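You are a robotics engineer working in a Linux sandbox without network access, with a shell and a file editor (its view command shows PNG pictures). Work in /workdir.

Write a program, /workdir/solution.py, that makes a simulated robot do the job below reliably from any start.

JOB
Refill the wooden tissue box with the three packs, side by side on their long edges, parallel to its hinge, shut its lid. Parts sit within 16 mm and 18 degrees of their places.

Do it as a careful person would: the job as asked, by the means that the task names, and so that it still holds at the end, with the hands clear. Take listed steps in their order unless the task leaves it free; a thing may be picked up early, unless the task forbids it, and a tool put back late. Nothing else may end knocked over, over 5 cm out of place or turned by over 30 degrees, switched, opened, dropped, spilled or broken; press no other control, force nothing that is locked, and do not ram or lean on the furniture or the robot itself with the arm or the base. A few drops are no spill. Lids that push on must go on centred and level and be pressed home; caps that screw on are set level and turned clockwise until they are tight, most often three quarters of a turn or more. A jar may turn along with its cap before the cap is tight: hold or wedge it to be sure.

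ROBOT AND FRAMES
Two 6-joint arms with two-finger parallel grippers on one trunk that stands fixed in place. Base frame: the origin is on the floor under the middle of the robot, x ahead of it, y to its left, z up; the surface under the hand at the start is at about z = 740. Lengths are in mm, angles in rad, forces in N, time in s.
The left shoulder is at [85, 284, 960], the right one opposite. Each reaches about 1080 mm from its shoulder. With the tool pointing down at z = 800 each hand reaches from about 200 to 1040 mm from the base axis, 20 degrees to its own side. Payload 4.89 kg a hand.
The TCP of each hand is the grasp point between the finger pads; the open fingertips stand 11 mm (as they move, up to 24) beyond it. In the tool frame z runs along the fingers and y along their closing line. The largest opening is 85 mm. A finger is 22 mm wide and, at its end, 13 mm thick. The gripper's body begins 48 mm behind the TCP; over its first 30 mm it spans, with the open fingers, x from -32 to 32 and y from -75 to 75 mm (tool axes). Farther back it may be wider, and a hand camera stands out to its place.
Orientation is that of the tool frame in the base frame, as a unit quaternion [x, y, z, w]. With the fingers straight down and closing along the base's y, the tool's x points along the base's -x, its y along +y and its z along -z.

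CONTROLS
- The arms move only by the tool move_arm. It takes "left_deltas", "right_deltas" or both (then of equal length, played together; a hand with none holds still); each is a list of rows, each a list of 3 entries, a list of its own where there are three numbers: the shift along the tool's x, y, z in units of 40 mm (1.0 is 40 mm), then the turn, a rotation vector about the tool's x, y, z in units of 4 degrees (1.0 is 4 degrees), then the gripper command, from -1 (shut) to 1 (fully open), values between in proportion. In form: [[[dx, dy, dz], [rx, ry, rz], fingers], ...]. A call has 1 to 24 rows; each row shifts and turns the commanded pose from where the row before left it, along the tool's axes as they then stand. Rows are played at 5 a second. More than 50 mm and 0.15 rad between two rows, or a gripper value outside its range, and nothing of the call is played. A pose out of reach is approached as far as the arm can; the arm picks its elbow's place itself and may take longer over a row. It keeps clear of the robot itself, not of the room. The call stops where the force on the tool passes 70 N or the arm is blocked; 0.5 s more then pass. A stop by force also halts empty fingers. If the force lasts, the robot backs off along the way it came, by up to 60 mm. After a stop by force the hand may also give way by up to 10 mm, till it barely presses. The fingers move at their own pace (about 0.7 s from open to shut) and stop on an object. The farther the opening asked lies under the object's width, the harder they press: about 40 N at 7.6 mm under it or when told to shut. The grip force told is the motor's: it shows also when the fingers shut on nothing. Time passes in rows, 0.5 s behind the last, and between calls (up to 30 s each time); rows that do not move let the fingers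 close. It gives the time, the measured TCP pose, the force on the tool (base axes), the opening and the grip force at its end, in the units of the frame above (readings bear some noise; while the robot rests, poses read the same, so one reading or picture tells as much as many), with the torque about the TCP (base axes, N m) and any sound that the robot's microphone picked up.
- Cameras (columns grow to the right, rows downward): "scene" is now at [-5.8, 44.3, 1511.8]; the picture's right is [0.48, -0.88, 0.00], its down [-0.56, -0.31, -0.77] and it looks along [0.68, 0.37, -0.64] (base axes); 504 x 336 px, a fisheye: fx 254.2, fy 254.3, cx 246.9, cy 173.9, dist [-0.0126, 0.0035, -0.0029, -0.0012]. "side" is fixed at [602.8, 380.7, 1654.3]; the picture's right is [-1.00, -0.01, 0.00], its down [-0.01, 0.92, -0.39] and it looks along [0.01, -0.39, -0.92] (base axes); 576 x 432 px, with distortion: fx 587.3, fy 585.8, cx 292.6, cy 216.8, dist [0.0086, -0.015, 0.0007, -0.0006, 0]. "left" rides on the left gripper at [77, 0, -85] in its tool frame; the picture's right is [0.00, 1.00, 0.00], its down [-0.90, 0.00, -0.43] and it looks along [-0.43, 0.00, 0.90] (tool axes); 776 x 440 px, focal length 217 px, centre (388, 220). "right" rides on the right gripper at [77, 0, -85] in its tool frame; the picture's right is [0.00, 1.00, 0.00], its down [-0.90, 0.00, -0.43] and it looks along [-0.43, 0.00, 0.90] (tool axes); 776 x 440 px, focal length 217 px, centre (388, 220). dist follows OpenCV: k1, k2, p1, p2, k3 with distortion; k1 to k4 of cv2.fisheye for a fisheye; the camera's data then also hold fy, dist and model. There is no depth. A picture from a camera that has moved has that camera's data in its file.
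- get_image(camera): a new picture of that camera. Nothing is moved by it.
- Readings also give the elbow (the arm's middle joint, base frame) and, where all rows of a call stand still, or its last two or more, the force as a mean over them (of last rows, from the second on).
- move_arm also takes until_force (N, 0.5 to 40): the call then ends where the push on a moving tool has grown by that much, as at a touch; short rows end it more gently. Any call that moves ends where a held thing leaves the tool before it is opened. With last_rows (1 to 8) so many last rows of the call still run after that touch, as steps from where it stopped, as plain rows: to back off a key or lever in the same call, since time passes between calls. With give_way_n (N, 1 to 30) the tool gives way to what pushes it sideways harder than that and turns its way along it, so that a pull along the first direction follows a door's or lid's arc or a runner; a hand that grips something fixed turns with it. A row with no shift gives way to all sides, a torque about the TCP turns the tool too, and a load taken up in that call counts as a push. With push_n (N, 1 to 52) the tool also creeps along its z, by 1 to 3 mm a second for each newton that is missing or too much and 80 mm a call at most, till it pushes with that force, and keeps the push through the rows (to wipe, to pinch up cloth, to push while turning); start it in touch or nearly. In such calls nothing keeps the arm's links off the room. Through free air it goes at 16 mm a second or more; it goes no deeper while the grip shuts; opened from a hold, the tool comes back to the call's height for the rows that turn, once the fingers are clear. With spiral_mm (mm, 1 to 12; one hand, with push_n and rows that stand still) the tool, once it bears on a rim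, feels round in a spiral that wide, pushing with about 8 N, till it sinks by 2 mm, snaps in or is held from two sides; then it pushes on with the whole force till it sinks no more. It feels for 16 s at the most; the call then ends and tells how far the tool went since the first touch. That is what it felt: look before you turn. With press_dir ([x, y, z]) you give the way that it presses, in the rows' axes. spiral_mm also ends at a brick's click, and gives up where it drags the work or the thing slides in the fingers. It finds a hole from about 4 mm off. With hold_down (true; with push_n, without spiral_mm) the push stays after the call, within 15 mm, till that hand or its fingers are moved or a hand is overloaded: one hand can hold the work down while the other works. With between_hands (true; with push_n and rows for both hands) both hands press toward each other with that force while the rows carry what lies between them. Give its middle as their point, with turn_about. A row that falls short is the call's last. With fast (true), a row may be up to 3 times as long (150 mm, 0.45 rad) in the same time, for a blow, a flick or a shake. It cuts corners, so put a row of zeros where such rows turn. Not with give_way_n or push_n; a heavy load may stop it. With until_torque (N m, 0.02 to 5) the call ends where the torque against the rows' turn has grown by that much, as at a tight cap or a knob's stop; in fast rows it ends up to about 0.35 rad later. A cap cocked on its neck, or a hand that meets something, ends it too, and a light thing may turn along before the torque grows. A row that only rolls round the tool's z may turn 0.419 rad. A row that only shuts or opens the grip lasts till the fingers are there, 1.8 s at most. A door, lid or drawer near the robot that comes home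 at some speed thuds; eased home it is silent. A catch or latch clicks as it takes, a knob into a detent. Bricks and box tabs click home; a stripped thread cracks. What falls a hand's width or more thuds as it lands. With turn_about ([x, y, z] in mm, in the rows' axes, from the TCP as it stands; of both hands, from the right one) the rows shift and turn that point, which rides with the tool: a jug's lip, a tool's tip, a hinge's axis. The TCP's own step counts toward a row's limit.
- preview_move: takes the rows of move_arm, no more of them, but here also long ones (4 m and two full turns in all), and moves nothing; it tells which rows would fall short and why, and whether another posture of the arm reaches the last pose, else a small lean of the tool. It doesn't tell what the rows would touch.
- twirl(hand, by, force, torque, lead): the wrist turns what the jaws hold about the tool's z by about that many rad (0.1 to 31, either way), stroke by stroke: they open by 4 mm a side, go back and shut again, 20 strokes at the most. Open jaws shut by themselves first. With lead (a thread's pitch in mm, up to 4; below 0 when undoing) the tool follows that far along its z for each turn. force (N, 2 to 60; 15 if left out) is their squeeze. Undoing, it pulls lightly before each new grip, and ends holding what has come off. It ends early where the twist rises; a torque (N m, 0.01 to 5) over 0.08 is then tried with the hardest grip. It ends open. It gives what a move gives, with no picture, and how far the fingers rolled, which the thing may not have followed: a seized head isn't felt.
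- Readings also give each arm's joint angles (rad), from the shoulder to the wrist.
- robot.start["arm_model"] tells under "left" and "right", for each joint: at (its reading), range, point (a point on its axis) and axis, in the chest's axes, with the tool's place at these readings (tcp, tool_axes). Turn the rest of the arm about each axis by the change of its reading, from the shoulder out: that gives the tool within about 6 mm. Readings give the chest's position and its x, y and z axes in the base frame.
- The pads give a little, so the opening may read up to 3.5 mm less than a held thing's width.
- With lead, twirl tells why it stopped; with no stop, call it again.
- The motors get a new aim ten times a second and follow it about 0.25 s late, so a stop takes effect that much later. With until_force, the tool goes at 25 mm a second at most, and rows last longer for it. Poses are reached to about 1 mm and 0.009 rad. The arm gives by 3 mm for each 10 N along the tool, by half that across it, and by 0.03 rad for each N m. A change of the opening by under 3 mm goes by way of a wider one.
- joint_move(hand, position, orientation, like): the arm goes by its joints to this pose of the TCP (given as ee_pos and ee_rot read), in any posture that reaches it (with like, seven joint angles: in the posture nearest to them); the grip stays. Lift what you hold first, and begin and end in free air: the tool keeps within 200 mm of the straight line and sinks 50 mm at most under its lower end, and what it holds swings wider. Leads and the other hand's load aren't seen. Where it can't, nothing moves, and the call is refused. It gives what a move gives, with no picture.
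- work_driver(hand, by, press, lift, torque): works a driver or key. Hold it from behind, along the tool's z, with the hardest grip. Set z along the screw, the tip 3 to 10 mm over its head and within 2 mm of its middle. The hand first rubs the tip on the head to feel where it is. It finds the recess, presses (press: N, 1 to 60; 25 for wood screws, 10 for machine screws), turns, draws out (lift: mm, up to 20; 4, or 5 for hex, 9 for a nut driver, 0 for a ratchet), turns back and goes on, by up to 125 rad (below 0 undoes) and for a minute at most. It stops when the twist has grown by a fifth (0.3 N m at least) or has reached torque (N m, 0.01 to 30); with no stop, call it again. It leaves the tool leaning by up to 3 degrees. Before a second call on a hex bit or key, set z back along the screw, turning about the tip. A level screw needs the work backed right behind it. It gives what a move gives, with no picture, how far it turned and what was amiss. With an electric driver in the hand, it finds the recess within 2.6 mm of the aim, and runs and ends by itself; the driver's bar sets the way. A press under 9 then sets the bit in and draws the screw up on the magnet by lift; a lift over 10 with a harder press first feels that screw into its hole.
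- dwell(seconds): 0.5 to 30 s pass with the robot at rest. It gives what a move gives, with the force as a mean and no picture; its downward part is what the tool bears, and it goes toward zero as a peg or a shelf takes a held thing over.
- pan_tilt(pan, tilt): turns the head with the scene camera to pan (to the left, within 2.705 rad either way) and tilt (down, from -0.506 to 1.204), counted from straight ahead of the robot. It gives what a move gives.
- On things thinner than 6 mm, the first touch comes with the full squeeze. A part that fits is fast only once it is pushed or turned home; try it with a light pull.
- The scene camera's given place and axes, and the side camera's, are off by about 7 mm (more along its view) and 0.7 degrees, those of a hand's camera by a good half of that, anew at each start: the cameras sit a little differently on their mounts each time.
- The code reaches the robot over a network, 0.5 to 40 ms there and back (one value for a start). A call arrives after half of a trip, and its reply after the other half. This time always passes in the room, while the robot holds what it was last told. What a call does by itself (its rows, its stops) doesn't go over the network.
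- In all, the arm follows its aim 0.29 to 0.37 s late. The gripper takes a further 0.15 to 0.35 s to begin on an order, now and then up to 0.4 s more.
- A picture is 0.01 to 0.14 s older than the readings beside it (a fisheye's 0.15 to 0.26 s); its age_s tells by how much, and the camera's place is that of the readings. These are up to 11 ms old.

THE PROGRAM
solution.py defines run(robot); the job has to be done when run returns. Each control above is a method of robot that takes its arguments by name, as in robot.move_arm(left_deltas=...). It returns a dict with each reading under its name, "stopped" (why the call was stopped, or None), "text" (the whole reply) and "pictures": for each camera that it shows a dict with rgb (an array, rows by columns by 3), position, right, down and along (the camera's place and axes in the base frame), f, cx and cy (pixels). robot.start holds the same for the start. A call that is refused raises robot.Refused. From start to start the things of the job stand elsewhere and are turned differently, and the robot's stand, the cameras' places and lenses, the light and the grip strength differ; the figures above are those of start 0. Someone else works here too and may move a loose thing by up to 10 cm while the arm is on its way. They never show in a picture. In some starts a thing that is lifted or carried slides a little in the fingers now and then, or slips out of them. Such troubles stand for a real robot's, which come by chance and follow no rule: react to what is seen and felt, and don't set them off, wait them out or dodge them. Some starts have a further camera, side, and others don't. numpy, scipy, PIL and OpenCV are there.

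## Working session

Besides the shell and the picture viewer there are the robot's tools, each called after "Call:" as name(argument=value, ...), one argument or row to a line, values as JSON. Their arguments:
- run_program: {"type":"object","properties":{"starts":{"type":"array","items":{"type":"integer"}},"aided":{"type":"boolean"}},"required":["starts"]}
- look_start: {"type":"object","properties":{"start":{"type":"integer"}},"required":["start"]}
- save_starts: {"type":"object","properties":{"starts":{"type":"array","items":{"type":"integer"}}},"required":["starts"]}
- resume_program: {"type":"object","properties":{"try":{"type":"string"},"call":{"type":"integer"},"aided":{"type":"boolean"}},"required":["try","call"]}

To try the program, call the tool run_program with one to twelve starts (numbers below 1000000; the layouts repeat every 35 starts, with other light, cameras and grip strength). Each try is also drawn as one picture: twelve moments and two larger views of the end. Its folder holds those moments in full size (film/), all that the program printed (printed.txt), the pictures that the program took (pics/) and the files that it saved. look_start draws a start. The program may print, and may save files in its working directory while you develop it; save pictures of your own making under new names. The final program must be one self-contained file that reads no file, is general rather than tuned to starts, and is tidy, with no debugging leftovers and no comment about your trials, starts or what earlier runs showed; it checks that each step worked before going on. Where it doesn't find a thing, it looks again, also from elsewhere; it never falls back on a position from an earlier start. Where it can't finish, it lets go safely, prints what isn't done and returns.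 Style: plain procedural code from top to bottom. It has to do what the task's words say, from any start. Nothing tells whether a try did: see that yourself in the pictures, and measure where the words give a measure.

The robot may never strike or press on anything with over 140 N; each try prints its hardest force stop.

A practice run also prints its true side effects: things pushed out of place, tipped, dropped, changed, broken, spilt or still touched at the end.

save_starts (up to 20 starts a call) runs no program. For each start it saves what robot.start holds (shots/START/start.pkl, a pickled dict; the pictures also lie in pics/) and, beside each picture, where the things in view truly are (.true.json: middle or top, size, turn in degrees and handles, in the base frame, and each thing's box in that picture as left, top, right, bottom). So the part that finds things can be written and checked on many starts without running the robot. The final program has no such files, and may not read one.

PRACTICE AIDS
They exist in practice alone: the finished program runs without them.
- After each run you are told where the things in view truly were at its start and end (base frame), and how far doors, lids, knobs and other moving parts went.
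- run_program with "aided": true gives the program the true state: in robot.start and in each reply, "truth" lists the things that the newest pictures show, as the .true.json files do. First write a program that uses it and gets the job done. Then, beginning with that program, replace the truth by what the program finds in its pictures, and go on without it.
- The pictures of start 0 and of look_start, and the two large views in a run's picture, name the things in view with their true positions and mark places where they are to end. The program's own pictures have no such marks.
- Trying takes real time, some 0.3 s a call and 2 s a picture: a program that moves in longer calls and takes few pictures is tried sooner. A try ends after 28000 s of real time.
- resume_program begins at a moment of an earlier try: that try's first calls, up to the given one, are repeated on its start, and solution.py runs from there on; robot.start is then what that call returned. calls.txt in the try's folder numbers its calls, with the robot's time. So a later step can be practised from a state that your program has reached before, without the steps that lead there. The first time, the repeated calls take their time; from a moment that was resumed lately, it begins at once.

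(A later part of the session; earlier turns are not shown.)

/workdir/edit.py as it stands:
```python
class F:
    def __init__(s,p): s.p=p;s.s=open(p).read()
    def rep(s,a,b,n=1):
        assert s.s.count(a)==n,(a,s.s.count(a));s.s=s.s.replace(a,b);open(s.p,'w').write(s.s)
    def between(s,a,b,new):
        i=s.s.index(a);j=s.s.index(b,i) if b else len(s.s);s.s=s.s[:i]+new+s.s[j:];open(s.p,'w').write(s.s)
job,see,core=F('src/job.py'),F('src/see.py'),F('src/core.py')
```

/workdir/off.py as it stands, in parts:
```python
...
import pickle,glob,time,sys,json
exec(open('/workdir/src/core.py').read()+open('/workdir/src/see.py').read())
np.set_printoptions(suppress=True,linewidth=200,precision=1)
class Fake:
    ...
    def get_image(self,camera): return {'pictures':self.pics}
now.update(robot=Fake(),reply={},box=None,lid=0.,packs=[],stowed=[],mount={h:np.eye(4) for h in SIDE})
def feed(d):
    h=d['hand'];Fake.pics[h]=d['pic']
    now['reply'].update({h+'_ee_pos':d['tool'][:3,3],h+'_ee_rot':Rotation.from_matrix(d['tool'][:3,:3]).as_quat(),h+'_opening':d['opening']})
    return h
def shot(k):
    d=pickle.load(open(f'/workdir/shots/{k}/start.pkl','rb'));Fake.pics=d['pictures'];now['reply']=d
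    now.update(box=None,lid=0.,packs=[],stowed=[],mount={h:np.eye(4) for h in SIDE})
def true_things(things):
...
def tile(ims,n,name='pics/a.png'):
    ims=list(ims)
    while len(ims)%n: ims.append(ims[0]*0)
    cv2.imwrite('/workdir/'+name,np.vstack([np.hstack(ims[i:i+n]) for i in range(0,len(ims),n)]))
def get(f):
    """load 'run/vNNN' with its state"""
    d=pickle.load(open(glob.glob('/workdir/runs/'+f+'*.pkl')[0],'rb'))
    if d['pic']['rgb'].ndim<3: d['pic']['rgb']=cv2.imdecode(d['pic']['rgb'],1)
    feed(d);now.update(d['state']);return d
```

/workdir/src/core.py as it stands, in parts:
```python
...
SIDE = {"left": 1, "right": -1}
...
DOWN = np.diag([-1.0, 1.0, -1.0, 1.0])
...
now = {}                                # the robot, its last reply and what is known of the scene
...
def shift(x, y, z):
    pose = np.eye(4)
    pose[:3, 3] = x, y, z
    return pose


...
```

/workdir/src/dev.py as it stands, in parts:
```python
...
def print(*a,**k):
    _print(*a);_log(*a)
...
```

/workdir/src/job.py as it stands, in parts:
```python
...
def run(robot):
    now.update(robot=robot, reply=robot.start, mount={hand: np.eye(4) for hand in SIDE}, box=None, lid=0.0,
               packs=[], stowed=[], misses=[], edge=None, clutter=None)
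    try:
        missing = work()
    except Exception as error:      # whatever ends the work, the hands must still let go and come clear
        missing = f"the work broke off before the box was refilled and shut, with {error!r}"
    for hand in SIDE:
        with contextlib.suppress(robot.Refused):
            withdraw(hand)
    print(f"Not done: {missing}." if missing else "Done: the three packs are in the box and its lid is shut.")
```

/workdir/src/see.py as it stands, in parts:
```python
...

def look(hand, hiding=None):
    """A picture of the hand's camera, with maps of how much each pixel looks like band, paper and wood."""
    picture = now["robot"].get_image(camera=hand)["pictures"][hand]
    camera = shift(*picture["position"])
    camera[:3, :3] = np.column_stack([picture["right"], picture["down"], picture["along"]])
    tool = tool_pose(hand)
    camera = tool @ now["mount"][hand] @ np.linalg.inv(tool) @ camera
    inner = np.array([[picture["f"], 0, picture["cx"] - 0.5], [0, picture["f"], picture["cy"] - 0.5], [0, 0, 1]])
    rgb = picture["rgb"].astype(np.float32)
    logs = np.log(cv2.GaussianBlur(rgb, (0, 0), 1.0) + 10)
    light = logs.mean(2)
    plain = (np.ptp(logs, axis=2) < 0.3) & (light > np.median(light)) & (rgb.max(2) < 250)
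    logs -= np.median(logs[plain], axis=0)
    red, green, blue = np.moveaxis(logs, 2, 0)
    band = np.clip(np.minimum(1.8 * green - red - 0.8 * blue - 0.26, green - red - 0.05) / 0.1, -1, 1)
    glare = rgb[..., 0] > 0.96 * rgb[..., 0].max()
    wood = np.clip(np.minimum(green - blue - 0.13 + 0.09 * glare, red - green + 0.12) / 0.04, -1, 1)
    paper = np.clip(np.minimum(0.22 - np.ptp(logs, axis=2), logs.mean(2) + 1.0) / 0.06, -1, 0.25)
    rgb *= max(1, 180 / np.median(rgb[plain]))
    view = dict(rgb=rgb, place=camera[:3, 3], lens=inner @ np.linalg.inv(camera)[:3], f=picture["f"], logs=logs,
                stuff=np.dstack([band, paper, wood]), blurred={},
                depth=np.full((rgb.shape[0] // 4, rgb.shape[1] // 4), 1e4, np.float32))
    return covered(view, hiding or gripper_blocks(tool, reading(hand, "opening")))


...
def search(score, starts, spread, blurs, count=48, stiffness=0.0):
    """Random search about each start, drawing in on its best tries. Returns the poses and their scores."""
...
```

View /workdir/pics/a.png

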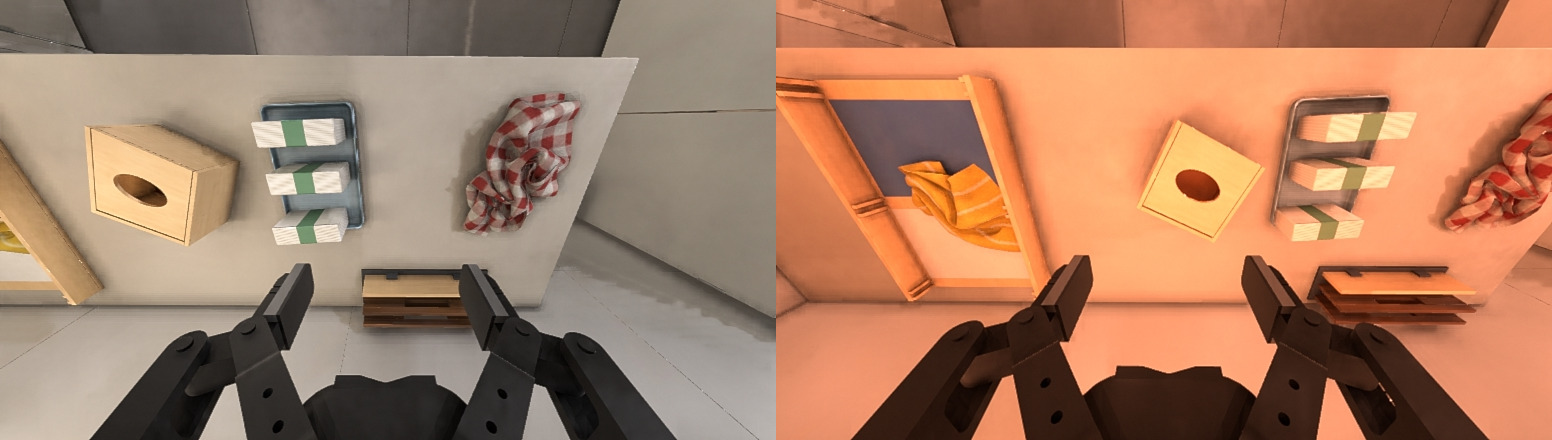

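```bash
cd /workdir && export OMP_NUM_THREADS=1 OPENBLAS_NUM_THREADS=1 && cat > cast.py <<'E'
import cv2,glob,numpy as np,re,sys
seen={}
for f in sorted(glob.glob('/workdir/runs/*/pics/000_[lr]*.png')+glob.glob('/workdir/shots/*/pics/000_[lr]*.png')):
    m=re.search(r'start(\d+)|shots/(\d+)',f);s=int(m[1] or m[2]);k=(s,f.split('_')[-1][0])
    if k in seen or s<int(sys.argv[1]): continue
    rgb=cv2.imread(f)[::2,::2,::-1].astype(np.float32);logs=np.log(rgb+10);light=logs.mean(2);br=light>np.median(light)
    w=np.median(logs[br],0);seen[k]=(w[0]-w[1],w[2]-w[1],np.exp(w[1])-10,(rgb.max(2)>=253).mean(),(br&(np.ptp(logs,axis=2)<.3)&(rgb.max(2)<250)).mean()*2)
K=list(seen);A=np.array([seen[k] for k in K]);print(len(K),'cameras');np.set_printoptions(precision=2,suppress=True)
print(np.percentile(A,[0,1,5,25,50,75,95,99,100],axis=0).T)
for name,v in (('cast',np.hypot(A[:,0]-.07,A[:,1]+.09)),('dark',-A[:,2]),('clip',A[:,3])):
    print(name,'; '.join(f"{K[i][0]}{K[i][1]} {A[i]}" for i in np.argsort(-v)[:(10 if name=='cast' else 5)]))
E
python3 cast.py 0; ls shots | wc -l; df -h /workdir | tail -1
```

```text
244 cameras
[[ -0.02  -0.02   0.     0.03   0.05   0.08   0.11   0.16   0.48]
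 [ -0.32  -0.2   -0.16  -0.13  -0.1   -0.07  -0.02  -0.     0.01]
 [106.   120.43 130.15 144.   155.   168.   189.4  208.14 223.  ]
 [  0.     0.     0.     0.     0.     0.02   0.04   0.1    0.25]
 [  0.     0.48   0.72   0.85   0.89   0.92   0.94   0.96   0.97]]
cast 176r [  0.48  -0.32 120.     0.06   0.  ]; 131l [  0.18  -0.2  164.     0.1    0.52]; 128l [ -0.01   0.   164.     0.01   0.92]; 153r [ -0.02  -0.02 155.     0.     0.94]; 8r [  0.01   0.01 131.     0.     0.94]; 167r [  0.1   -0.2  170.     0.03   0.55]; 106l [  0.11  -0.19 144.     0.01   0.79]; 23l [  0.17  -0.13 157.     0.07   0.33]; 173l [ -0.01  -0.02 174.     0.     0.94]; 160r [  0.02   0.   186.     0.01   0.93]
dark 12l [  0.06  -0.15 106.     0.     0.88]; 126r [  0.11  -0.13 116.     0.     0.8 ]; 176r [  0.48  -0.32 120.     0.06   0.  ]; 109l [  0.09  -0.14 121.     0.     0.9 ]; 109r [  0.07  -0.11 122.     0.     0.91]
clip 134r [  0.12  -0.12 223.     0.25   0.44]; 173r [  0.    -0.03 219.     0.14   0.65]; 134l [  0.05  -0.11 209.     0.1    0.75]; 121l [  0.08  -0.12 186.     0.1    0.72]; 131l [  0.18  -0.2  164.     0.1    0.52]
35
/dev/vda        252G  5.9G   76G   8% /
```

Call:
save_starts(
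  starts=[1000,1001,1002,1003,1004,1005,1006,1007,1008,1009,1010,1011,1012,1013,1014,1015,1016,1017,1018,1019],
)

```text
shots/1000: start.pkl, pics/000_scene.true.json, pics/000_right.true.json, pics/000_left.true.json, pics/000_side.true.json
shots/1001: start.pkl, pics/000_scene.true.json, pics/000_right.true.json, pics/000_left.true.json, pics/000_side.true.json
shots/1002: start.pkl, pics/000_scene.true.json, pics/000_right.true.json, pics/000_left.true.json, pics/000_side.true.json
shots/1003: start.pkl, pics/000_scene.true.json, pics/000_right.true.json, pics/000_left.true.json, pics/000_side.true.json
shots/1004: start.pkl, pics/000_scene.true.json, pics/000_right.true.json, pics/000_left.true.json, pics/000_side.true.json
shots/1005: start.pkl, pics/000_scene.true.json, pics/000_right.true.json, pics/000_left.true.json, pics/000_side.true.json
shots/1006: start.pkl, pics/000_scene.true.json, pics/000_right.true.json, pics/000_left.true.json, pics/000_side.true.json
shots/1007: start.pkl, pics/000_scene.true.json, pics/000_right.true.json, pics/000_left.true.json, pics/000_side.true.json
shots/1008: start.pkl, pics/000_scene.true.json, pics/000_right.true.json, pics/000_left.true.json, pics/000_side.true.json
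shots/1009: start.pkl, pics/000_scene.true.json, pics/000_right.true.json, pics/000_left.true.json, pics/000_side.true.json
shots/1010: start.pkl, pics/000_scene.true.json, pics/000_right.true.json, pics/000_left.true.json, pics/000_side.true.json
shots/1011: start.pkl, pics/000_scene.true.json, pics/000_right.true.json, pics/000_left.true.json, pics/000_side.true.json
shots/1012: start.pkl, pics/000_scene.true.json, pics/000_right.true.json, pics/000_left.true.json, pics/000_side.true.json
shots/1013: start.pkl, pics/000_scene.true.json, pics/000_right.true.json, pics/000_left.true.json, pics/000_side.true.json
shots/1014: start.pkl, pics/000_scene.true.json, pics/000_right.true.json, pics/000_left.true.json, pics/000_side.true.json
shots/1015: start.pkl, pics/000_scene.true.json, pics/000_right.true.json, pics/000_left.true.json, pics/000_side.true.json
shots/1016: start.pkl, pics/000_scene.true.json, pics/000_right.true.json, pics/000_left.true.json, pics/000_side.true.json
shots/1017: start.pkl, pics/000_scene.true.json, pics/000_right.true.json, pics/000_left.true.json, pics/000_side.true.json
shots/1018: start.pkl, pics/000_scene.true.json, pics/000_right.true.json, pics/000_left.true.json, pics/000_side.true.json
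shots/1019: start.pkl, pics/000_scene.true.json, pics/000_right.true.json, pics/000_left.true.json, pics/000_side.true.json
```

Call:
save_starts(
  starts=[1020,1021,1022,1023,1024,1025,1026,1027,1028,1029,1030,1031,1032,1033,1034,1035,1036,1037,1038,1039],
)

```text
shots/1020: start.pkl, pics/000_scene.true.json, pics/000_right.true.json, pics/000_left.true.json, pics/000_side.true.json
shots/1021: start.pkl, pics/000_scene.true.json, pics/000_right.true.json, pics/000_left.true.json, pics/000_side.true.json
shots/1022: start.pkl, pics/000_scene.true.json, pics/000_right.true.json, pics/000_left.true.json, pics/000_side.true.json
shots/1023: start.pkl, pics/000_scene.true.json, pics/000_right.true.json, pics/000_left.true.json, pics/000_side.true.json
shots/1024: start.pkl, pics/000_scene.true.json, pics/000_right.true.json, pics/000_left.true.json, pics/000_side.true.json
shots/1025: start.pkl, pics/000_scene.true.json, pics/000_right.true.json, pics/000_left.true.json, pics/000_side.true.json
shots/1026: start.pkl, pics/000_scene.true.json, pics/000_right.true.json, pics/000_left.true.json, pics/000_side.true.json
shots/1027: start.pkl, pics/000_scene.true.json, pics/000_right.true.json, pics/000_left.true.json, pics/000_side.true.json
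shots/1028: start.pkl, pics/000_scene.true.json, pics/000_right.true.json, pics/000_left.true.json, pics/000_side.true.json
shots/1029: start.pkl, pics/000_scene.true.json, pics/000_right.true.json, pics/000_left.true.json, pics/000_side.true.json
shots/1030: start.pkl, pics/000_scene.true.json, pics/000_right.true.json, pics/000_left.true.json, pics/000_side.true.json
shots/1031: start.pkl, pics/000_scene.true.json, pics/000_right.true.json, pics/000_left.true.json, pics/000_side.true.json
shots/1032: start.pkl, pics/000_scene.true.json, pics/000_right.true.json, pics/000_left.true.json, pics/000_side.true.json
shots/1033: start.pkl, pics/000_scene.true.json, pics/000_right.true.json, pics/000_left.true.json, pics/000_side.true.json
shots/1034: start.pkl, pics/000_scene.true.json, pics/000_right.true.json, pics/000_left.true.json, pics/000_side.true.json
shots/1035: start.pkl, pics/000_scene.true.json, pics/000_right.true.json, pics/000_left.true.json, pics/000_side.true.json
shots/1036: start.pkl, pics/000_scene.true.json, pics/000_right.true.json, pics/000_left.true.json, pics/000_side.true.json
shots/1037: start.pkl, pics/000_scene.true.json, pics/000_right.true.json, pics/000_left.true.json, pics/000_side.true.json
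shots/1038: start.pkl, pics/000_scene.true.json, pics/000_right.true.json, pics/000_left.true.json, pics/000_side.true.json
shots/1039: start.pkl, pics/000_scene.true.json, pics/000_right.true.json, pics/000_left.true.json, pics/000_side.true.json
```

Call:
save_starts(
  starts=[1040,1041,1042,1043,1044,1045,1046,1047,1048,1049,1050,1051,1052,1053,1054,1055,1056,1057,1058,1059],
)

```text
shots/1040: start.pkl, pics/000_scene.true.json, pics/000_right.true.json, pics/000_left.true.json, pics/000_side.true.json
shots/1041: start.pkl, pics/000_scene.true.json, pics/000_right.true.json, pics/000_left.true.json, pics/000_side.true.json
shots/1042: start.pkl, pics/000_scene.true.json, pics/000_right.true.json, pics/000_left.true.json, pics/000_side.true.json
shots/1043: start.pkl, pics/000_scene.true.json, pics/000_right.true.json, pics/000_left.true.json, pics/000_side.true.json
shots/1044: start.pkl, pics/000_scene.true.json, pics/000_right.true.json, pics/000_left.true.json, pics/000_side.true.json
shots/1045: start.pkl, pics/000_scene.true.json, pics/000_right.true.json, pics/000_left.true.json, pics/000_side.true.json
shots/1046: start.pkl, pics/000_scene.true.json, pics/000_right.true.json, pics/000_left.true.json, pics/000_side.true.json
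shots/1047: start.pkl, pics/000_scene.true.json, pics/000_right.true.json, pics/000_left.true.json, pics/000_side.true.json
shots/1048: start.pkl, pics/000_scene.true.json, pics/000_right.true.json, pics/000_left.true.json, pics/000_side.true.json
shots/1049: start.pkl, pics/000_scene.true.json, pics/000_right.true.json, pics/000_left.true.json, pics/000_side.true.json
shots/1050: start.pkl, pics/000_scene.true.json, pics/000_right.true.json, pics/000_left.true.json, pics/000_side.true.json
shots/1051: start.pkl, pics/000_scene.true.json, pics/000_right.true.json, pics/000_left.true.json, pics/000_side.true.json
shots/1052: start.pkl, pics/000_scene.true.json, pics/000_right.true.json, pics/000_left.true.json, pics/000_side.true.json
shots/1053: start.pkl, pics/000_scene.true.json, pics/000_right.true.json, pics/000_left.true.json, pics/000_side.true.json
shots/1054: start.pkl, pics/000_scene.true.json, pics/000_right.true.json, pics/000_left.true.json, pics/000_side.true.json
shots/1055: start.pkl, pics/000_scene.true.json, pics/000_right.true.json, pics/000_left.true.json, pics/000_side.true.json
shots/1056: start.pkl, pics/000_scene.true.json, pics/000_right.true.json, pics/000_left.true.json, pics/000_side.true.json
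shots/1057: start.pkl, pics/000_scene.true.json, pics/000_right.true.json, pics/000_left.true.json, pics/000_side.true.json
shots/1058: start.pkl, pics/000_scene.true.json, pics/000_right.true.json, pics/000_left.true.json, pics/000_side.true.json
shots/1059: start.pkl, pics/000_scene.true.json, pics/000_right.true.json, pics/000_left.true.json, pics/000_side.true.json
```

Call:
save_starts(
  starts=[1060,1061,1062,1063,1064,1065,1066,1067,1068,1069,1070,1071,1072,1073,1074,1075,1076,1077,1078,1079],
)

```text
shots/1060: start.pkl, pics/000_scene.true.json, pics/000_right.true.json, pics/000_left.true.json, pics/000_side.true.json
shots/1061: start.pkl, pics/000_scene.true.json, pics/000_right.true.json, pics/000_left.true.json, pics/000_side.true.json
shots/1062: start.pkl, pics/000_scene.true.json, pics/000_right.true.json, pics/000_left.true.json, pics/000_side.true.json
shots/1063: start.pkl, pics/000_scene.true.json, pics/000_right.true.json, pics/000_left.true.json, pics/000_side.true.json
shots/1064: start.pkl, pics/000_scene.true.json, pics/000_right.true.json, pics/000_left.true.json, pics/000_side.true.json
shots/1065: start.pkl, pics/000_scene.true.json, pics/000_right.true.json, pics/000_left.true.json, pics/000_side.true.json
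shots/1066: start.pkl, pics/000_scene.true.json, pics/000_right.true.json, pics/000_left.true.json, pics/000_side.true.json
shots/1067: start.pkl, pics/000_scene.true.json, pics/000_right.true.json, pics/000_left.true.json, pics/000_side.true.json
shots/1068: start.pkl, pics/000_scene.true.json, pics/000_right.true.json, pics/000_left.true.json, pics/000_side.true.json
shots/1069: start.pkl, pics/000_scene.true.json, pics/000_right.true.json, pics/000_left.true.json, pics/000_side.true.json
shots/1070: start.pkl, pics/000_scene.true.json, pics/000_right.true.json, pics/000_left.true.json, pics/000_side.true.json
shots/1071: start.pkl, pics/000_scene.true.json, pics/000_right.true.json, pics/000_left.true.json, pics/000_side.true.json
shots/1072: start.pkl, pics/000_scene.true.json, pics/000_right.true.json, pics/000_left.true.json, pics/000_side.true.json
shots/1073: start.pkl, pics/000_scene.true.json, pics/000_right.true.json, pics/000_left.true.json, pics/000_side.true.json
shots/1074: start.pkl, pics/000_scene.true.json, pics/000_right.true.json, pics/000_left.true.json, pics/000_side.true.json
shots/1075: start.pkl, pics/000_scene.true.json, pics/000_right.true.json, pics/000_left.true.json, pics/000_side.true.json
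shots/1076: start.pkl, pics/000_scene.true.json, pics/000_right.true.json, pics/000_left.true.json, pics/000_side.true.json
shots/1077: start.pkl, pics/000_scene.true.json, pics/000_right.true.json, pics/000_left.true.json, pics/000_side.true.json
shots/1078: start.pkl, pics/000_scene.true.json, pics/000_right.true.json, pics/000_left.true.json, pics/000_side.true.json
shots/1079: start.pkl, pics/000_scene.true.json, pics/000_right.true.json, pics/000_left.true.json, pics/000_side.true.json
```

Call:
save_starts(
  starts=[1080,1081,1082,1083,1084,1085,1086,1087,1088,1089,1090,1091,1092,1093,1094,1095,1096,1097,1098,1099],
)

```text
shots/1080: start.pkl, pics/000_scene.true.json, pics/000_right.true.json, pics/000_left.true.json, pics/000_side.true.json
shots/1081: start.pkl, pics/000_scene.true.json, pics/000_right.true.json, pics/000_left.true.json, pics/000_side.true.json
shots/1082: start.pkl, pics/000_scene.true.json, pics/000_right.true.json, pics/000_left.true.json, pics/000_side.true.json
shots/1083: start.pkl, pics/000_scene.true.json, pics/000_right.true.json, pics/000_left.true.json, pics/000_side.true.json
shots/1084: start.pkl, pics/000_scene.true.json, pics/000_right.true.json, pics/000_left.true.json, pics/000_side.true.json
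shots/1085: start.pkl, pics/000_scene.true.json, pics/000_right.true.json, pics/000_left.true.json, pics/000_side.true.json
shots/1086: start.pkl, pics/000_scene.true.json, pics/000_right.true.json, pics/000_left.true.json, pics/000_side.true.json
shots/1087: start.pkl, pics/000_scene.true.json, pics/000_right.true.json, pics/000_left.true.json, pics/000_side.true.json
shots/1088: start.pkl, pics/000_scene.true.json, pics/000_right.true.json, pics/000_left.true.json, pics/000_side.true.json
shots/1089: start.pkl, pics/000_scene.true.json, pics/000_right.true.json, pics/000_left.true.json, pics/000_side.true.json
shots/1090: start.pkl, pics/000_scene.true.json, pics/000_right.true.json, pics/000_left.true.json, pics/000_side.true.json
shots/1091: start.pkl, pics/000_scene.true.json, pics/000_right.true.json, pics/000_left.true.json, pics/000_side.true.json
shots/1092: start.pkl, pics/000_scene.true.json, pics/000_right.true.json, pics/000_left.true.json, pics/000_side.true.json
shots/1093: start.pkl, pics/000_scene.true.json, pics/000_right.true.json, pics/000_left.true.json, pics/000_side.true.json
shots/1094: start.pkl, pics/000_scene.true.json, pics/000_right.true.json, pics/000_left.true.json, pics/000_side.true.json
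shots/1095: start.pkl, pics/000_scene.true.json, pics/000_right.true.json, pics/000_left.true.json, pics/000_side.true.json
shots/1096: start.pkl, pics/000_scene.true.json, pics/000_right.true.json, pics/000_left.true.json, pics/000_side.true.json
shots/1097: start.pkl, pics/000_scene.true.json, pics/000_right.true.json, pics/000_left.true.json, pics/000_side.true.json
shots/1098: start.pkl, pics/000_scene.true.json, pics/000_right.true.json, pics/000_left.true.json, pics/000_side.true.json
shots/1099: start.pkl, pics/000_scene.true.json, pics/000_right.true.json, pics/000_left.true.json, pics/000_side.true.json
```

Call:
save_starts(
  starts=[1100,1101,1102,1103,1104,1105,1106,1107,1108,1109,1110,1111,1112,1113,1114,1115,1116,1117,1118,1119],
)

```text
shots/1100: start.pkl, pics/000_scene.true.json, pics/000_right.true.json, pics/000_left.true.json, pics/000_side.true.json
shots/1101: start.pkl, pics/000_scene.true.json, pics/000_right.true.json, pics/000_left.true.json, pics/000_side.true.json
shots/1102: start.pkl, pics/000_scene.true.json, pics/000_right.true.json, pics/000_left.true.json, pics/000_side.true.json
shots/1103: start.pkl, pics/000_scene.true.json, pics/000_right.true.json, pics/000_left.true.json, pics/000_side.true.json
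shots/1104: start.pkl, pics/000_scene.true.json, pics/000_right.true.json, pics/000_left.true.json, pics/000_side.true.json
shots/1105: start.pkl, pics/000_scene.true.json, pics/000_right.true.json, pics/000_left.true.json, pics/000_side.true.json
shots/1106: start.pkl, pics/000_scene.true.json, pics/000_right.true.json, pics/000_left.true.json, pics/000_side.true.json
shots/1107: start.pkl, pics/000_scene.true.json, pics/000_right.true.json, pics/000_left.true.json, pics/000_side.true.json
shots/1108: start.pkl, pics/000_scene.true.json, pics/000_right.true.json, pics/000_left.true.json, pics/000_side.true.json
shots/1109: start.pkl, pics/000_scene.true.json, pics/000_right.true.json, pics/000_left.true.json, pics/000_side.true.json
shots/1110: start.pkl, pics/000_scene.true.json, pics/000_right.true.json, pics/000_left.true.json, pics/000_side.true.json
shots/1111: start.pkl, pics/000_scene.true.json, pics/000_right.true.json, pics/000_left.true.json, pics/000_side.true.json
shots/1112: start.pkl, pics/000_scene.true.json, pics/000_right.true.json, pics/000_left.true.json, pics/000_side.true.json
shots/1113: start.pkl, pics/000_scene.true.json, pics/000_right.true.json, pics/000_left.true.json, pics/000_side.true.json
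shots/1114: start.pkl, pics/000_scene.true.json, pics/000_right.true.json, pics/000_left.true.json, pics/000_side.true.json
shots/1115: start.pkl, pics/000_scene.true.json, pics/000_right.true.json, pics/000_left.true.json, pics/000_side.true.json
shots/1116: start.pkl, pics/000_scene.true.json, pics/000_right.true.json, pics/000_left.true.json, pics/000_side.true.json
shots/1117: start.pkl, pics/000_scene.true.json, pics/000_right.true.json, pics/000_left.true.json, pics/000_side.true.json
shots/1118: start.pkl, pics/000_scene.true.json, pics/000_right.true.json, pics/000_left.true.json, pics/000_side.true.json
shots/1119: start.pkl, pics/000_scene.true.json, pics/000_right.true.json, pics/000_left.true.json, pics/000_side.true.json
```

Call:
save_starts(
  starts=[1120,1121,1122,1123,1124,1125,1126,1127,1128,1129,1130,1131,1132,1133,1134,1135,1136,1137,1138,1139],
)

```text
shots/1120: start.pkl, pics/000_scene.true.json, pics/000_right.true.json, pics/000_left.true.json, pics/000_side.true.json
shots/1121: start.pkl, pics/000_scene.true.json, pics/000_right.true.json, pics/000_left.true.json, pics/000_side.true.json
shots/1122: start.pkl, pics/000_scene.true.json, pics/000_right.true.json, pics/000_left.true.json, pics/000_side.true.json
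shots/1123: start.pkl, pics/000_scene.true.json, pics/000_right.true.json, pics/000_left.true.json, pics/000_side.true.json
shots/1124: start.pkl, pics/000_scene.true.json, pics/000_right.true.json, pics/000_left.true.json, pics/000_side.true.json
shots/1125: start.pkl, pics/000_scene.true.json, pics/000_right.true.json, pics/000_left.true.json, pics/000_side.true.json
shots/1126: start.pkl, pics/000_scene.true.json, pics/000_right.true.json, pics/000_left.true.json, pics/000_side.true.json
shots/1127: start.pkl, pics/000_scene.true.json, pics/000_right.true.json, pics/000_left.true.json, pics/000_side.true.json
shots/1128: start.pkl, pics/000_scene.true.json, pics/000_right.true.json, pics/000_left.true.json, pics/000_side.true.json
shots/1129: start.pkl, pics/000_scene.true.json, pics/000_right.true.json, pics/000_left.true.json, pics/000_side.true.json
shots/1130: start.pkl, pics/000_scene.true.json, pics/000_right.true.json, pics/000_left.true.json, pics/000_side.true.json
shots/1131: start.pkl, pics/000_scene.true.json, pics/000_right.true.json, pics/000_left.true.json, pics/000_side.true.json
shots/1132: start.pkl, pics/000_scene.true.json, pics/000_right.true.json, pics/000_left.true.json, pics/000_side.true.json
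shots/1133: start.pkl, pics/000_scene.true.json, pics/000_right.true.json, pics/000_left.true.json, pics/000_side.true.json
shots/1134: start.pkl, pics/000_scene.true.json, pics/000_right.true.json, pics/000_left.true.json, pics/000_side.true.json
shots/1135: start.pkl, pics/000_scene.true.json, pics/000_right.true.json, pics/000_left.true.json, pics/000_side.true.json
shots/1136: start.pkl, pics/000_scene.true.json, pics/000_right.true.json, pics/000_left.true.json, pics/000_side.true.json
shots/1137: start.pkl, pics/000_scene.true.json, pics/000_right.true.json, pics/000_left.true.json, pics/000_side.true.json
shots/1138: start.pkl, pics/000_scene.true.json, pics/000_right.true.json, pics/000_left.true.json, pics/000_side.true.json
shots/1139: start.pkl, pics/000_scene.true.json, pics/000_right.true.json, pics/000_left.true.json, pics/000_side.true.json
```

```bash
cd /workdir && export OMP_NUM_THREADS=1 OPENBLAS_NUM_THREADS=1 && python3 cast.py 1000 && sed 's/000_\[lr\]\*/000_s*/g; s/\[-1\]\[0\])/[-1][:2])/' cast.py > cast2.py && python3 cast2.py 0
```

```text
280 cameras
[[ -0.12  -0.03  -0.01   0.03   0.05   0.07   0.11   0.13   0.22]
 [ -0.21  -0.19  -0.16  -0.12  -0.09  -0.06  -0.03  -0.     0.06]
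 [112.   119.79 125.   146.   157.   168.   192.05 204.21 218.  ]
 [  0.     0.     0.     0.     0.     0.02   0.05   0.09   0.13]
 [  0.15   0.55   0.74   0.85   0.89   0.92   0.94   0.96   0.99]]
cast 1021r [ -0.12   0.06 141.     0.     0.99]; 1128l [  0.22  -0.19 156.     0.03   0.15]; 1010r [ -0.03   0.01 125.     0.     0.94]; 1090r [ -0.02   0.01 162.     0.     0.94]; 1085l [  0.15  -0.19 128.     0.02   0.67]; 1106l [  0.12  -0.21 121.     0.     0.74]; 1089r [ -0.03  -0.01 147.     0.     0.92]; 1004r [ -0.03  -0.01 171.     0.02   0.91]; 1037r [ -0.02  -0.01 163.     0.     0.98]; 1099l [ -0.03  -0.03 123.     0.     0.91]
dark 1067l [  0.08  -0.15 112.     0.     0.86]; 1067r [  0.1   -0.12 118.     0.     0.76]; 1106r [  0.09  -0.15 119.     0.     0.84]; 1027r [  0.04  -0.06 120.     0.     0.94]; 1097r [  0.05  -0.07 120.     0.     0.9 ]
clip 1015r [  0.06  -0.09 204.     0.13   0.66]; 1087r [  0.01  -0.07 218.     0.12   0.68]; 1081r [  0.04  -0.08 200.     0.09   0.74]; 1018r [  0.05  -0.09 205.     0.09   0.74]; 1063l [  0.15  -0.13 166.     0.07   0.59]
524 cameras
[[ -0.12  -0.05  -0.02   0.01   0.04   0.06   0.1    0.13   0.17]
 [ -0.21  -0.19  -0.16  -0.11  -0.07  -0.03   0.01   0.04   0.06]
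 [104.   118.69 131.   145.   156.   169.   186.   212.62 246.  ]
 [  0.     0.     0.     0.     0.     0.01   0.03   0.09   0.3 ]
 [  0.21   0.46   0.74   0.86   0.89   0.92   0.94   0.96   0.99]]
cast 1106sc [ -0.12   0.   144.     0.     0.92]; 156sc [ -0.06   0.05 150.     0.     0.82]; 1100sc [ -0.06   0.04 173.     0.01   0.89]; 153sc [ -0.05   0.04 165.     0.     0.94]; 5sc [ -0.07   0.01 152.     0.     0.86]; 112sc [ -0.05   0.03 132.     0.     0.9 ]; 160sc [ -0.01   0.06 183.     0.     0.93]; 1136sc [ -0.01   0.05 132.     0.     0.9 ]; 8sc [ -0.01   0.05 142.     0.     0.89]; 1058sc [ -0.04   0.02 170.     0.01   0.83]
dark 135sc [  0.03  -0.03 104.     0.     0.9 ]; 166sc [  0.03  -0.01 107.     0.     0.92]; 1099si [  0.    -0.05 112.     0.     0.89]; 1045sc [  0.01  -0.07 115.     0.     0.9 ]; 1038sc [  0.07  -0.12 117.     0.     0.91]
clip 30sc [  0.03  -0.07 246.     0.3    0.34]; 1121si [  0.09  -0.17 219.     0.15   0.53]; 1015si [  0.07  -0.13 214.     0.13   0.6 ]; 1018sc [  0.06  -0.06 208.     0.11   0.63]; 1084sc [  0.06  -0.04 217.     0.11   0.73]
```

```bash
cd /workdir
for f in core see job; do cp src/$f.py src/${f}_044.py; done; cat t10.py; grep -n "glare\|\"logs\"\|\"rgb\"" src/see.py src/job.py | cut -c1-150
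```

```text
# evaluate all recorded views of runs against truth: t10.py tags runs
exec(open('off.py').read())
E={}
def perr(kind,b,T,f):
    if not T: return print(f,kind,'NO TRUTH')
    t=min(T,key=lambda t:np.linalg.norm(b[:3,3]-t['centre']));F=frame_of(b)
    yaw=np.degrees(np.arctan2(F[1,0],F[0,0]));tilt=np.degrees(np.arccos(min(1,abs(F[2,2]))));tt=t['tilt']%90;tt=min(tt,90-tt)
    e=np.r_[(b[:3,3]-t['centre'])@F[:3,:3],(yaw-t['yaw']+90)%180-90 if t['tilt']<30 else 0,tilt-tt]
    if abs(e[:3]).max()>3.5 or abs(e[3:]).max()>4: print(f,kind,e,sizes(b),t['tilt'],flush=True)
    else: E.setdefault(kind,[]).append(e)
_ft=find_tumbled
def find_tumbled(*a):
    t=time.time();r=_ft(*a)
    if time.time()-t>.3: E.setdefault("tumbled_tried",[]).append([time.time()-t])
    if r is not None: print(f,"TUMBLED",six(frame_of(r)))
    return r
tags=sys.argv[1].split(',')
for run in sys.argv[2:]:
    V=[]
    for f in sorted(glob.glob('runs/'+run+'/v*.pkl'))[:int(__import__('os').environ.get('N',60))]:
        f=f[5:].split('_');tag='_'.join(f[2:])[:-4];f='_'.join(f[:2])
        if tag not in tags: continue
        d=get(f);h=d['hand'];box,lid,T=true_things(d['truth'])
        if tag=='see_load': perr('load',d['tool']@see_load(h,d['load']),T,f)
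        if tag=='survey':
            V.append(look(h))
            if len(V)<2: T0=T;continue
            T=T+T0;views=V;V=[]
            ok=locate_box(views,now['box'] is None);now['packs']=locate_loose(views,(830,0),450)
            if len(now['packs'])+len(now['stowed'])<3: print(f,'missing',len(now['packs']),len(now['stowed']))
            for p in now['packs']: perr('survey',p,T,f)
        if tag=='see_box':
            ok=see_box(h,d['load'])
            if d['load'] is None and now['lid']>50:
                n=sum(np.linalg.norm(np.array(t['centre'][:2])-box[:2,3])<66 for t in T)
                if n!=len(now['stowed']): print(f,'count',n,len(now['stowed']))
                for p in now['stowed']: perr('in',now['box']@p,T,f)
        if tag in('see_box','survey') and box is not None and lid is not None:
            e=six(np.linalg.inv(box)@now['box'])[[0,1,5]]
            if not ok or abs(e).max()>2.5 or abs(now['lid']-lid)>4: print(f,tag,ok,e,now['lid'],lid)
            else: E.setdefault(tag+str(lid>50),[]).append(e)
        if tag=='see_pack':
            now['packs']=[];p=see_pack(h,d['pack'])
            if p is None: print(f,'pack none')
            for q in now['packs']: perr('pack' if q is p else 'other',q,T,f)
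for k,e in E.items(): print(k,len(e),'mean',np.mean(e,0),'sd',np.std(e,0),'max',np.abs(e).max(0))
src/see.py:47:    rgb = picture["rgb"].astype(np.float32)
src/see.py:54:    glare = rgb[..., 0] > 0.96 * rgb[..., 0].max()
src/see.py:55:    wood = np.clip(np.minimum(green - blue - 0.13 + 0.09 * glare, red - green + 0.12) / 0.04, -1, 1)
src/see.py:74:        across, down = slopes(view["rgb"], 2 ** (level / 2))
src/see.py:229:    fields = {blur: np.dstack(slopes(view["rgb"].mean(2), blur)) for blur in (1, 3)}
src/see.py:258:        light, wood = sample(view["logs"].mean(2), pixels), sample(view["stuff"], pixels)[:, 1:, 2]
src/see.py:449:        tensor, logs = sample(blurred(view, 1.4)[0], pixels)[:, 0], sample(view["logs"], pixels)[:, 0]
```

```bash
cd /workdir && export OMP_NUM_THREADS=1 OPENBLAS_NUM_THREADS=1 && python3 - <<'E'
exec(open('edit.py').read())
see.between('def look(hand, hiding=None):','    camera = shift(*picture["position"])','''def balanced(hand, rgb):
    """The colours and their logarithms, relative to the picture's pale surfaces; and where red is overexposed."""
    logs = np.log(cv2.GaussianBlur(rgb, (0, 0), 1.0) + 10)
    bright, clipped = logs.mean(2) > np.median(logs.mean(2)), rgb > 0.96 * rgb.max()
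    tint = now["tint"].setdefault(hand, np.median(logs[bright], axis=0))    # the first picture is mostly table and room
    colour = np.ptp(logs - tint, axis=2) + clipped.any(2)
    plain = bright & (colour <= max(0.17, np.percentile(colour[bright], 3)))
    logs -= np.median(logs[plain], axis=0)
    logs = np.where(clipped, logs.max(2, keepdims=True), logs)
    white = np.median(rgb[plain], axis=0)
    return rgb * max(180, np.median(white)) / white, logs, clipped[..., 0]


def look(hand, hiding=None):
    """A picture of the hand's camera, with maps of how much each pixel looks like band, paper and wood."""
    picture = now["robot"].get_image(camera=hand)["pictures"][hand]
''')
see.between('    rgb = picture["rgb"].astype(np.float32)\n','    red, green, blue = np.moveaxis','''    rgb, logs, glare = balanced(hand, picture["rgb"].astype(np.float32))
''')
see.rep('''    glare = rgb[..., 0] > 0.96 * rgb[..., 0].max()
''','')
see.rep('''    rgb *= max(1, 180 / np.median(rgb[plain]))
''','')
job.rep("mount={hand: np.eye(4) for hand in SIDE}, box=None, lid=0.0,\n               packs=[],","mount={hand: np.eye(4) for hand in SIDE}, tint={}, box=None,\n               lid=0.0, packs=[],")
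o=F('off.py')
o.rep("open('/workdir/src/see.py').read())","open(__import__('os').environ.get('SEE','/workdir/src/see.py')).read())\nCAST=eval(__import__('os').environ.get('CAST','None'))")
o.rep("now.update(robot=Fake(),","now.update(tint={},robot=Fake(),")
o.rep("    now.update(box=None,lid=0.,packs=[],stowed=[],mount","    now.update(tint={},box=None,lid=0.,packs=[],stowed=[],mount")
o.rep("    feed(d);now.update(d['state'])","    if CAST: d['pic']['rgb']=(d['pic']['rgb']*np.array(CAST)).clip(0,255).astype(np.uint8)\n    feed(d);now.update(d['state'])")
t=F('t10.py')
t.rep("    V=[]\n    for f in","    V=[];now['tint']={}\n    for n in (1,2): look(get(f'{run}/v00{n}')['hand'])\n    for f in")
E
sed -n 40,70p src/see.py
cat > t34.py <<'E'
exec(open('off.py').read())
ims=[]
for f in ('001_left','002_right','006_left','007_right','022_right'):
    h=f.split('_')[1];rgb=cv2.imread(f'runs/046_start176/pics/{f}.png')[...,::-1]
    j=json.load(open(f'runs/046_start176/pics/{f}.json'));j['rgb']=rgb
    feed(dict(hand=h,pic=j,tool=shift(780,0,1030)@DOWN,opening=85));v=look(h)
    if f[:3] in('007','022'): ims+=[(v['rgb'][...,::-1]*.8).clip(0,255).astype(np.uint8),((v['stuff'][...,[1,0,2]]+1)*[200,127,127]).astype(np.uint8)]
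tile(ims,2)
E
python3 t34.py
```

```text
    """The colours and their logarithms, relative to the picture's pale surfaces; and where red is overexposed."""
    logs = np.log(cv2.GaussianBlur(rgb, (0, 0), 1.0) + 10)
    bright, clipped = logs.mean(2) > np.median(logs.mean(2)), rgb > 0.96 * rgb.max()
    tint = now["tint"].setdefault(hand, np.median(logs[bright], axis=0))    # the first picture is mostly table and room
    colour = np.ptp(logs - tint, axis=2) + clipped.any(2)
    plain = bright & (colour <= max(0.17, np.percentile(colour[bright], 3)))
    logs -= np.median(logs[plain], axis=0)
    logs = np.where(clipped, logs.max(2, keepdims=True), logs)
    white = np.median(rgb[plain], axis=0)
    return rgb * max(180, np.median(white)) / white, logs, clipped[..., 0]


def look(hand, hiding=None):
    """A picture of the hand's camera, with maps of how much each pixel looks like band, paper and wood."""
    picture = now["robot"].get_image(camera=hand)["pictures"][hand]
    camera = shift(*picture["position"])
    camera[:3, :3] = np.column_stack([picture["right"], picture["down"], picture["along"]])
    tool = tool_pose(hand)
    camera = tool @ now["mount"][hand] @ np.linalg.inv(tool) @ camera
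    inner = np.array([[picture["f"], 0, picture["cx"] - 0.5], [0, picture["f"], picture["cy"] - 0.5], [0, 0, 1]])
    rgb, logs, glare = balanced(hand, picture["rgb"].astype(np.float32))
    red, green, blue = np.moveaxis(logs, 2, 0)
    band = np.clip(np.minimum(1.8 * green - red - 0.8 * blue - 0.26, green - red - 0.05) / 0.1, -1, 1)
    wood = np.clip(np.minimum(green - blue - 0.13 + 0.09 * glare, red - green + 0.12) / 0.04, -1, 1)
    paper = np.clip(np.minimum(0.22 - np.ptp(logs, axis=2), logs.mean(2) + 1.0) / 0.06, -1, 0.25)
    view = dict(rgb=rgb, place=camera[:3, 3], lens=inner @ np.linalg.inv(camera)[:3], f=picture["f"], logs=logs,
                stuff=np.dstack([band, paper, wood]), blurred={},
                depth=np.full((rgb.shape[0] // 4, rgb.shape[1] // 4), 1e4, np.float32))
    return covered(view, hiding or gripper_blocks(tool, reading(hand, "opening")))
```

View /workdir/pics/a.png

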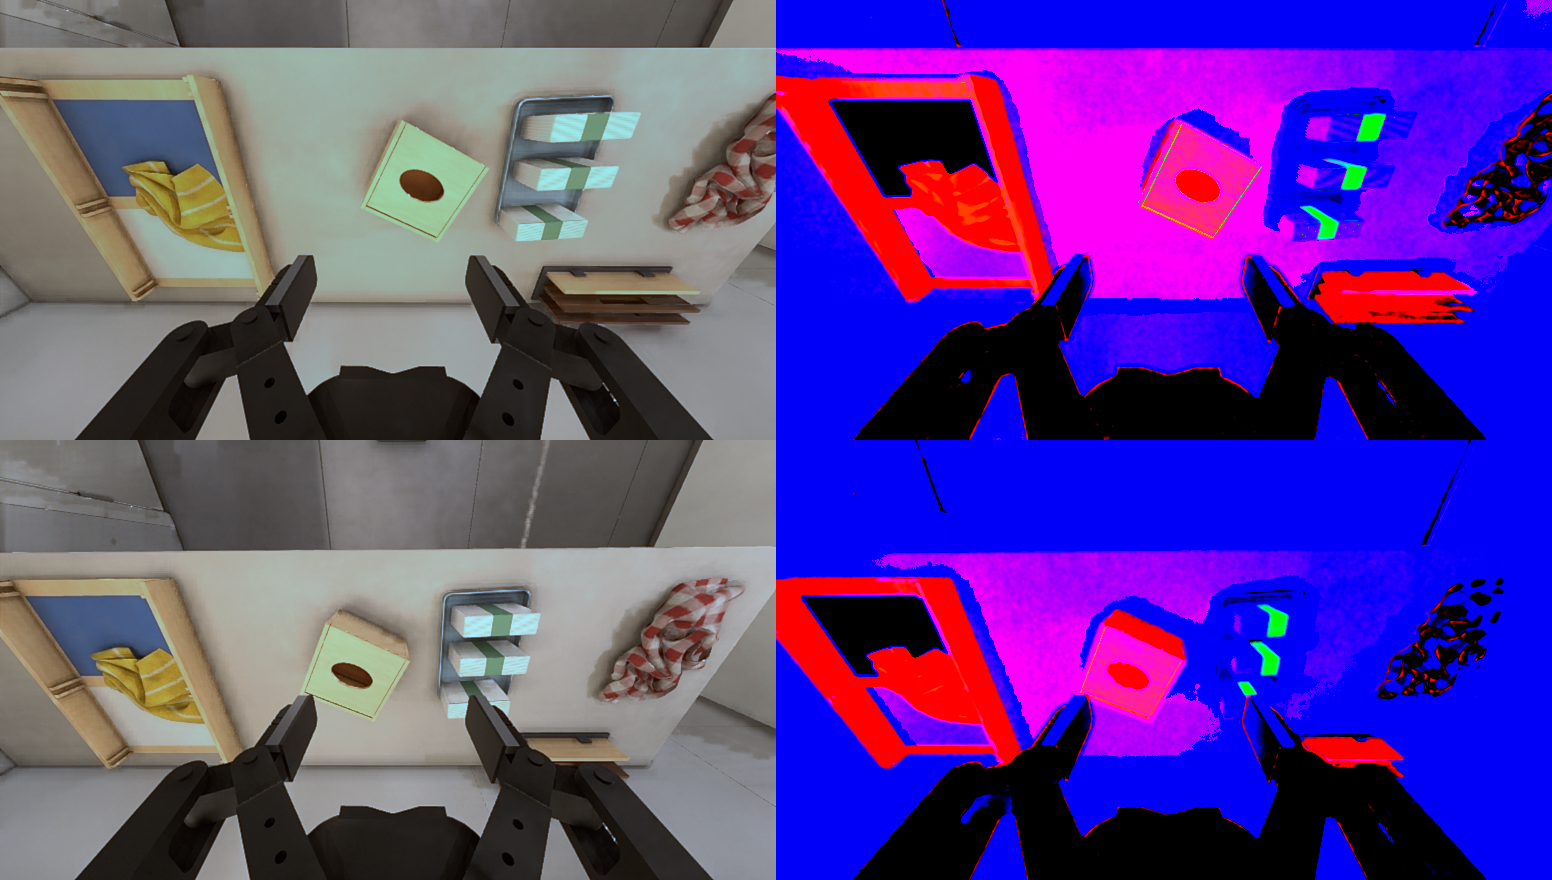

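```bash
cd /workdir && export OMP_NUM_THREADS=1 OPENBLAS_NUM_THREADS=1 && python3 - <<'E'
exec(open('edit.py').read())
see.rep('''relative to the picture's pale surfaces; and where red is overexposed."""''','''relative to the picture's pale surfaces; and where it glares."""''')
see.rep("/ white, logs, clipped[..., 0]\n","/ white, logs, clipped[..., 0] & (rgb[..., 1] > 0.78 * rgb.max())\n")
E
R="031_start99 031_start100 031_start101 031_start102 031_start103 031_start104 031_start105 031_start106 031_start107 031_start108 031_start109 031_start110 041_start134 042_start131 040_start121 039_start126"
T=survey,see_box,see_pack,see_load
(SEE=src/see_044.py python3 t10.py $T $R > /tmp/e_old.txt 2>&1 &
python3 t10.py $T $R > /tmp/e_new.txt 2>&1; wait); for f in old new; do echo == $f; cut -c1-130 /tmp/e_$f.txt | sed 's/  */ /g'; done
```

```text
Still running in the background as job /tmp/bash_jobs.1000/3fb4a5909adf (pid 7870).
```

```bash
tail -n 2 /tmp/e_old.txt /tmp/e_new.txt | cut -c1-120; while [ ! -f /tmp/bash_jobs.1000/3fb4a5909adf/rc ] && [ $SECONDS -lt 560 ]; do sleep 10; done; cat /tmp/bash_jobs.1000/3fb4a5909adf/stdout
```

```text
==> /tmp/e_old.txt <==
031_start109/v014 other [-1.1 -4.  -2.2 -0.1  0. ] [53.  16.  36.5] 0
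031_start109/v018 in [-0.4  3.7  0.   0.1  0. ] [53.  16.  36.5] 0

==> /tmp/e_new.txt <==
031_start109/v014 other [-1.1 -4.2 -2.4 -0.2  0. ] [53.  16.  36.5] 0
031_start109/v018 in [-0.5  3.7  0.   0.1  0. ] [53.  16.  36.5] 0
```

```bash
for f in old new; do echo "== $f $(grep -c '^0' /tmp/e_$f.txt) outliers"; grep -v '^0' /tmp/e_$f.txt | sed 's/  */ /g' | cut -c1-130; done; echo; diff <(grep '^0' /tmp/e_old.txt | cut -d' ' -f1,2) <(grep '^0' /tmp/e_new.txt | cut -d' ' -f1,2) | grep '^[<>]' | while read s k t; do if [ $s = '<' ]; then f=old; else f=new; fi; echo "$f $(grep "$k $t" /tmp/e_$f.txt | head -1 | sed 's/  */ /g')"; done
```

```text
== old 33 outliers
survey 56 mean [-0.1 0.8 0.8 0. 0. ] sd [0.9 1. 1.2 0.6 0. ] max [2.4 2.7 3.4 1.5 0. ]
surveyFalse 15 mean [ 0.4 -0.5 0. ] sd [1.3 0.9 0.3] max [2.1 1.9 0.8]
see_boxFalse 56 mean [0.2 0. 0.1] sd [0.8 0.6 0.3] max [2.1 2.1 0.7]
see_boxTrue 162 mean [ 0.1 -0.1 0. ] sd [0.9 0.6 0.4] max [2.4 2.4 1.1]
other 23 mean [ 0.4 -0.6 -1. 0. 0.2] sd [1.5 1.6 1.2 0.6 0.6] max [2.5 2.8 3.1 2. 2.9]
pack 62 mean [ 0.1 0.1 -0.7 0. 0. ] sd [0.9 0.4 0.7 0.4 0.1] max [2.1 1.1 2.7 0.8 0.4]
load 115 mean [-0. -0.1 -0.1 0. 0.2] sd [0.9 0.6 0.6 0.6 0.7] max [2.4 1.7 1.9 2.7 3.5]
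in 157 mean [-0.1 -0.2 -0. 0.1 0. ] sd [0.9 0.8 0.2 0.5 0.1] max [2.4 2.3 1.7 2.2 1.1]
tumbled_tried 30 mean [8.8] sd [3.6] max [13.6]
surveyTrue 6 mean [ 0.7 -0.2 0.3] sd [0.9 0.5 0.2] max [1.3 1. 0.5]
== new 30 outliers
survey 57 mean [-0. 0.8 0.8 0. 0. ] sd [0.9 1. 1.2 0.7 0. ] max [2.4 3.3 3.2 2.5 0. ]
surveyFalse 15 mean [ 0.4 -0.4 0.1] sd [1.4 0.9 0.3] max [2.2 1.9 0.8]
see_boxFalse 56 mean [0.2 0. 0. ] sd [0.8 0.6 0.3] max [2.4 2. 0.7]
see_boxTrue 161 mean [ 0.1 -0.1 0. ] sd [0.9 0.7 0.4] max [2.4 2.5 1.1]
other 25 mean [ 0.3 -0.7 -0.9 -0. 0.3] sd [1.4 1.5 1.2 0.4 0.7] max [3. 3. 2.8 0.8 2.8]
pack 62 mean [ 0. 0.1 -0.8 0.1 0. ] sd [0.9 0.4 0.8 0.4 0.1] max [2.1 1.1 2.4 1.5 0.4]
load 115 mean [-0.1 -0. -0.2 0. 0.2] sd [0.9 0.5 0.6 0.6 0.7] max [3. 1.5 1.6 3. 3. ]
in 159 mean [-0.1 -0.2 -0.1 0.1 0. ] sd [0.9 0.8 0.4 0.5 0.1] max [2.2 3. 2.8 2.2 1.2]
tumbled_tried 31 mean [8.9] sd [3.6] max [14.3]
surveyTrue 6 mean [ 0.7 -0.2 0.3] sd [0.9 0.4 0.1] max [1.4 0.7 0.5]

new 031_start99/v013 see_box True [-2.6 -0. -0.6] 104.0 104.0
old 031_start100/v008 other [-1.7 -4.3 -1.7 -3.3 2.5] [53. 16. 36.5] 0
old 031_start101/v009 other [ 4. -1.8 -4.2 1.3 0. ] [53. 16. 36.5] 0
new 031_start101/v029 in [ 1.2 3.5 -1.9 -0.4 4.2] [53. 16. 36.5] 0
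old 031_start104/v004 survey [0.6 3.8 2.3 2.3 0. ] [53. 16. 36.5] 0
new 031_start105/v009 TUMBLED [770.8 177.1 778.7 -1.3 -1.1 95.6]
old 031_start108/v038 survey True [-4.8 -1.1 -0.5] 104.0 104.0
new 031_start108/v034 survey True [-4.3 -1.2 -0.4] 104.0 104.0
old 041_start134/v027 in [-0.7 -0.6 -4.3 0. 0.7] [53. 16. 36.5] 0
new 041_start134/v011 in [ 1.2 -5. -2.8 0. 1.6] [53. 16. 36.5] 37
old 042_start131/v016 in [ 3.9 5. -4.7 0. 8.2] [36.5 16. 53. ] 90
old 040_start121/v022 in [ 1.6 4.5 -3.2 0. 1.6] [53. 16. 36.5] 37
old 040_start121/v037 in [-0.4 7.8 0. -1.6 0. ] [53. 16. 36.5] 0
```

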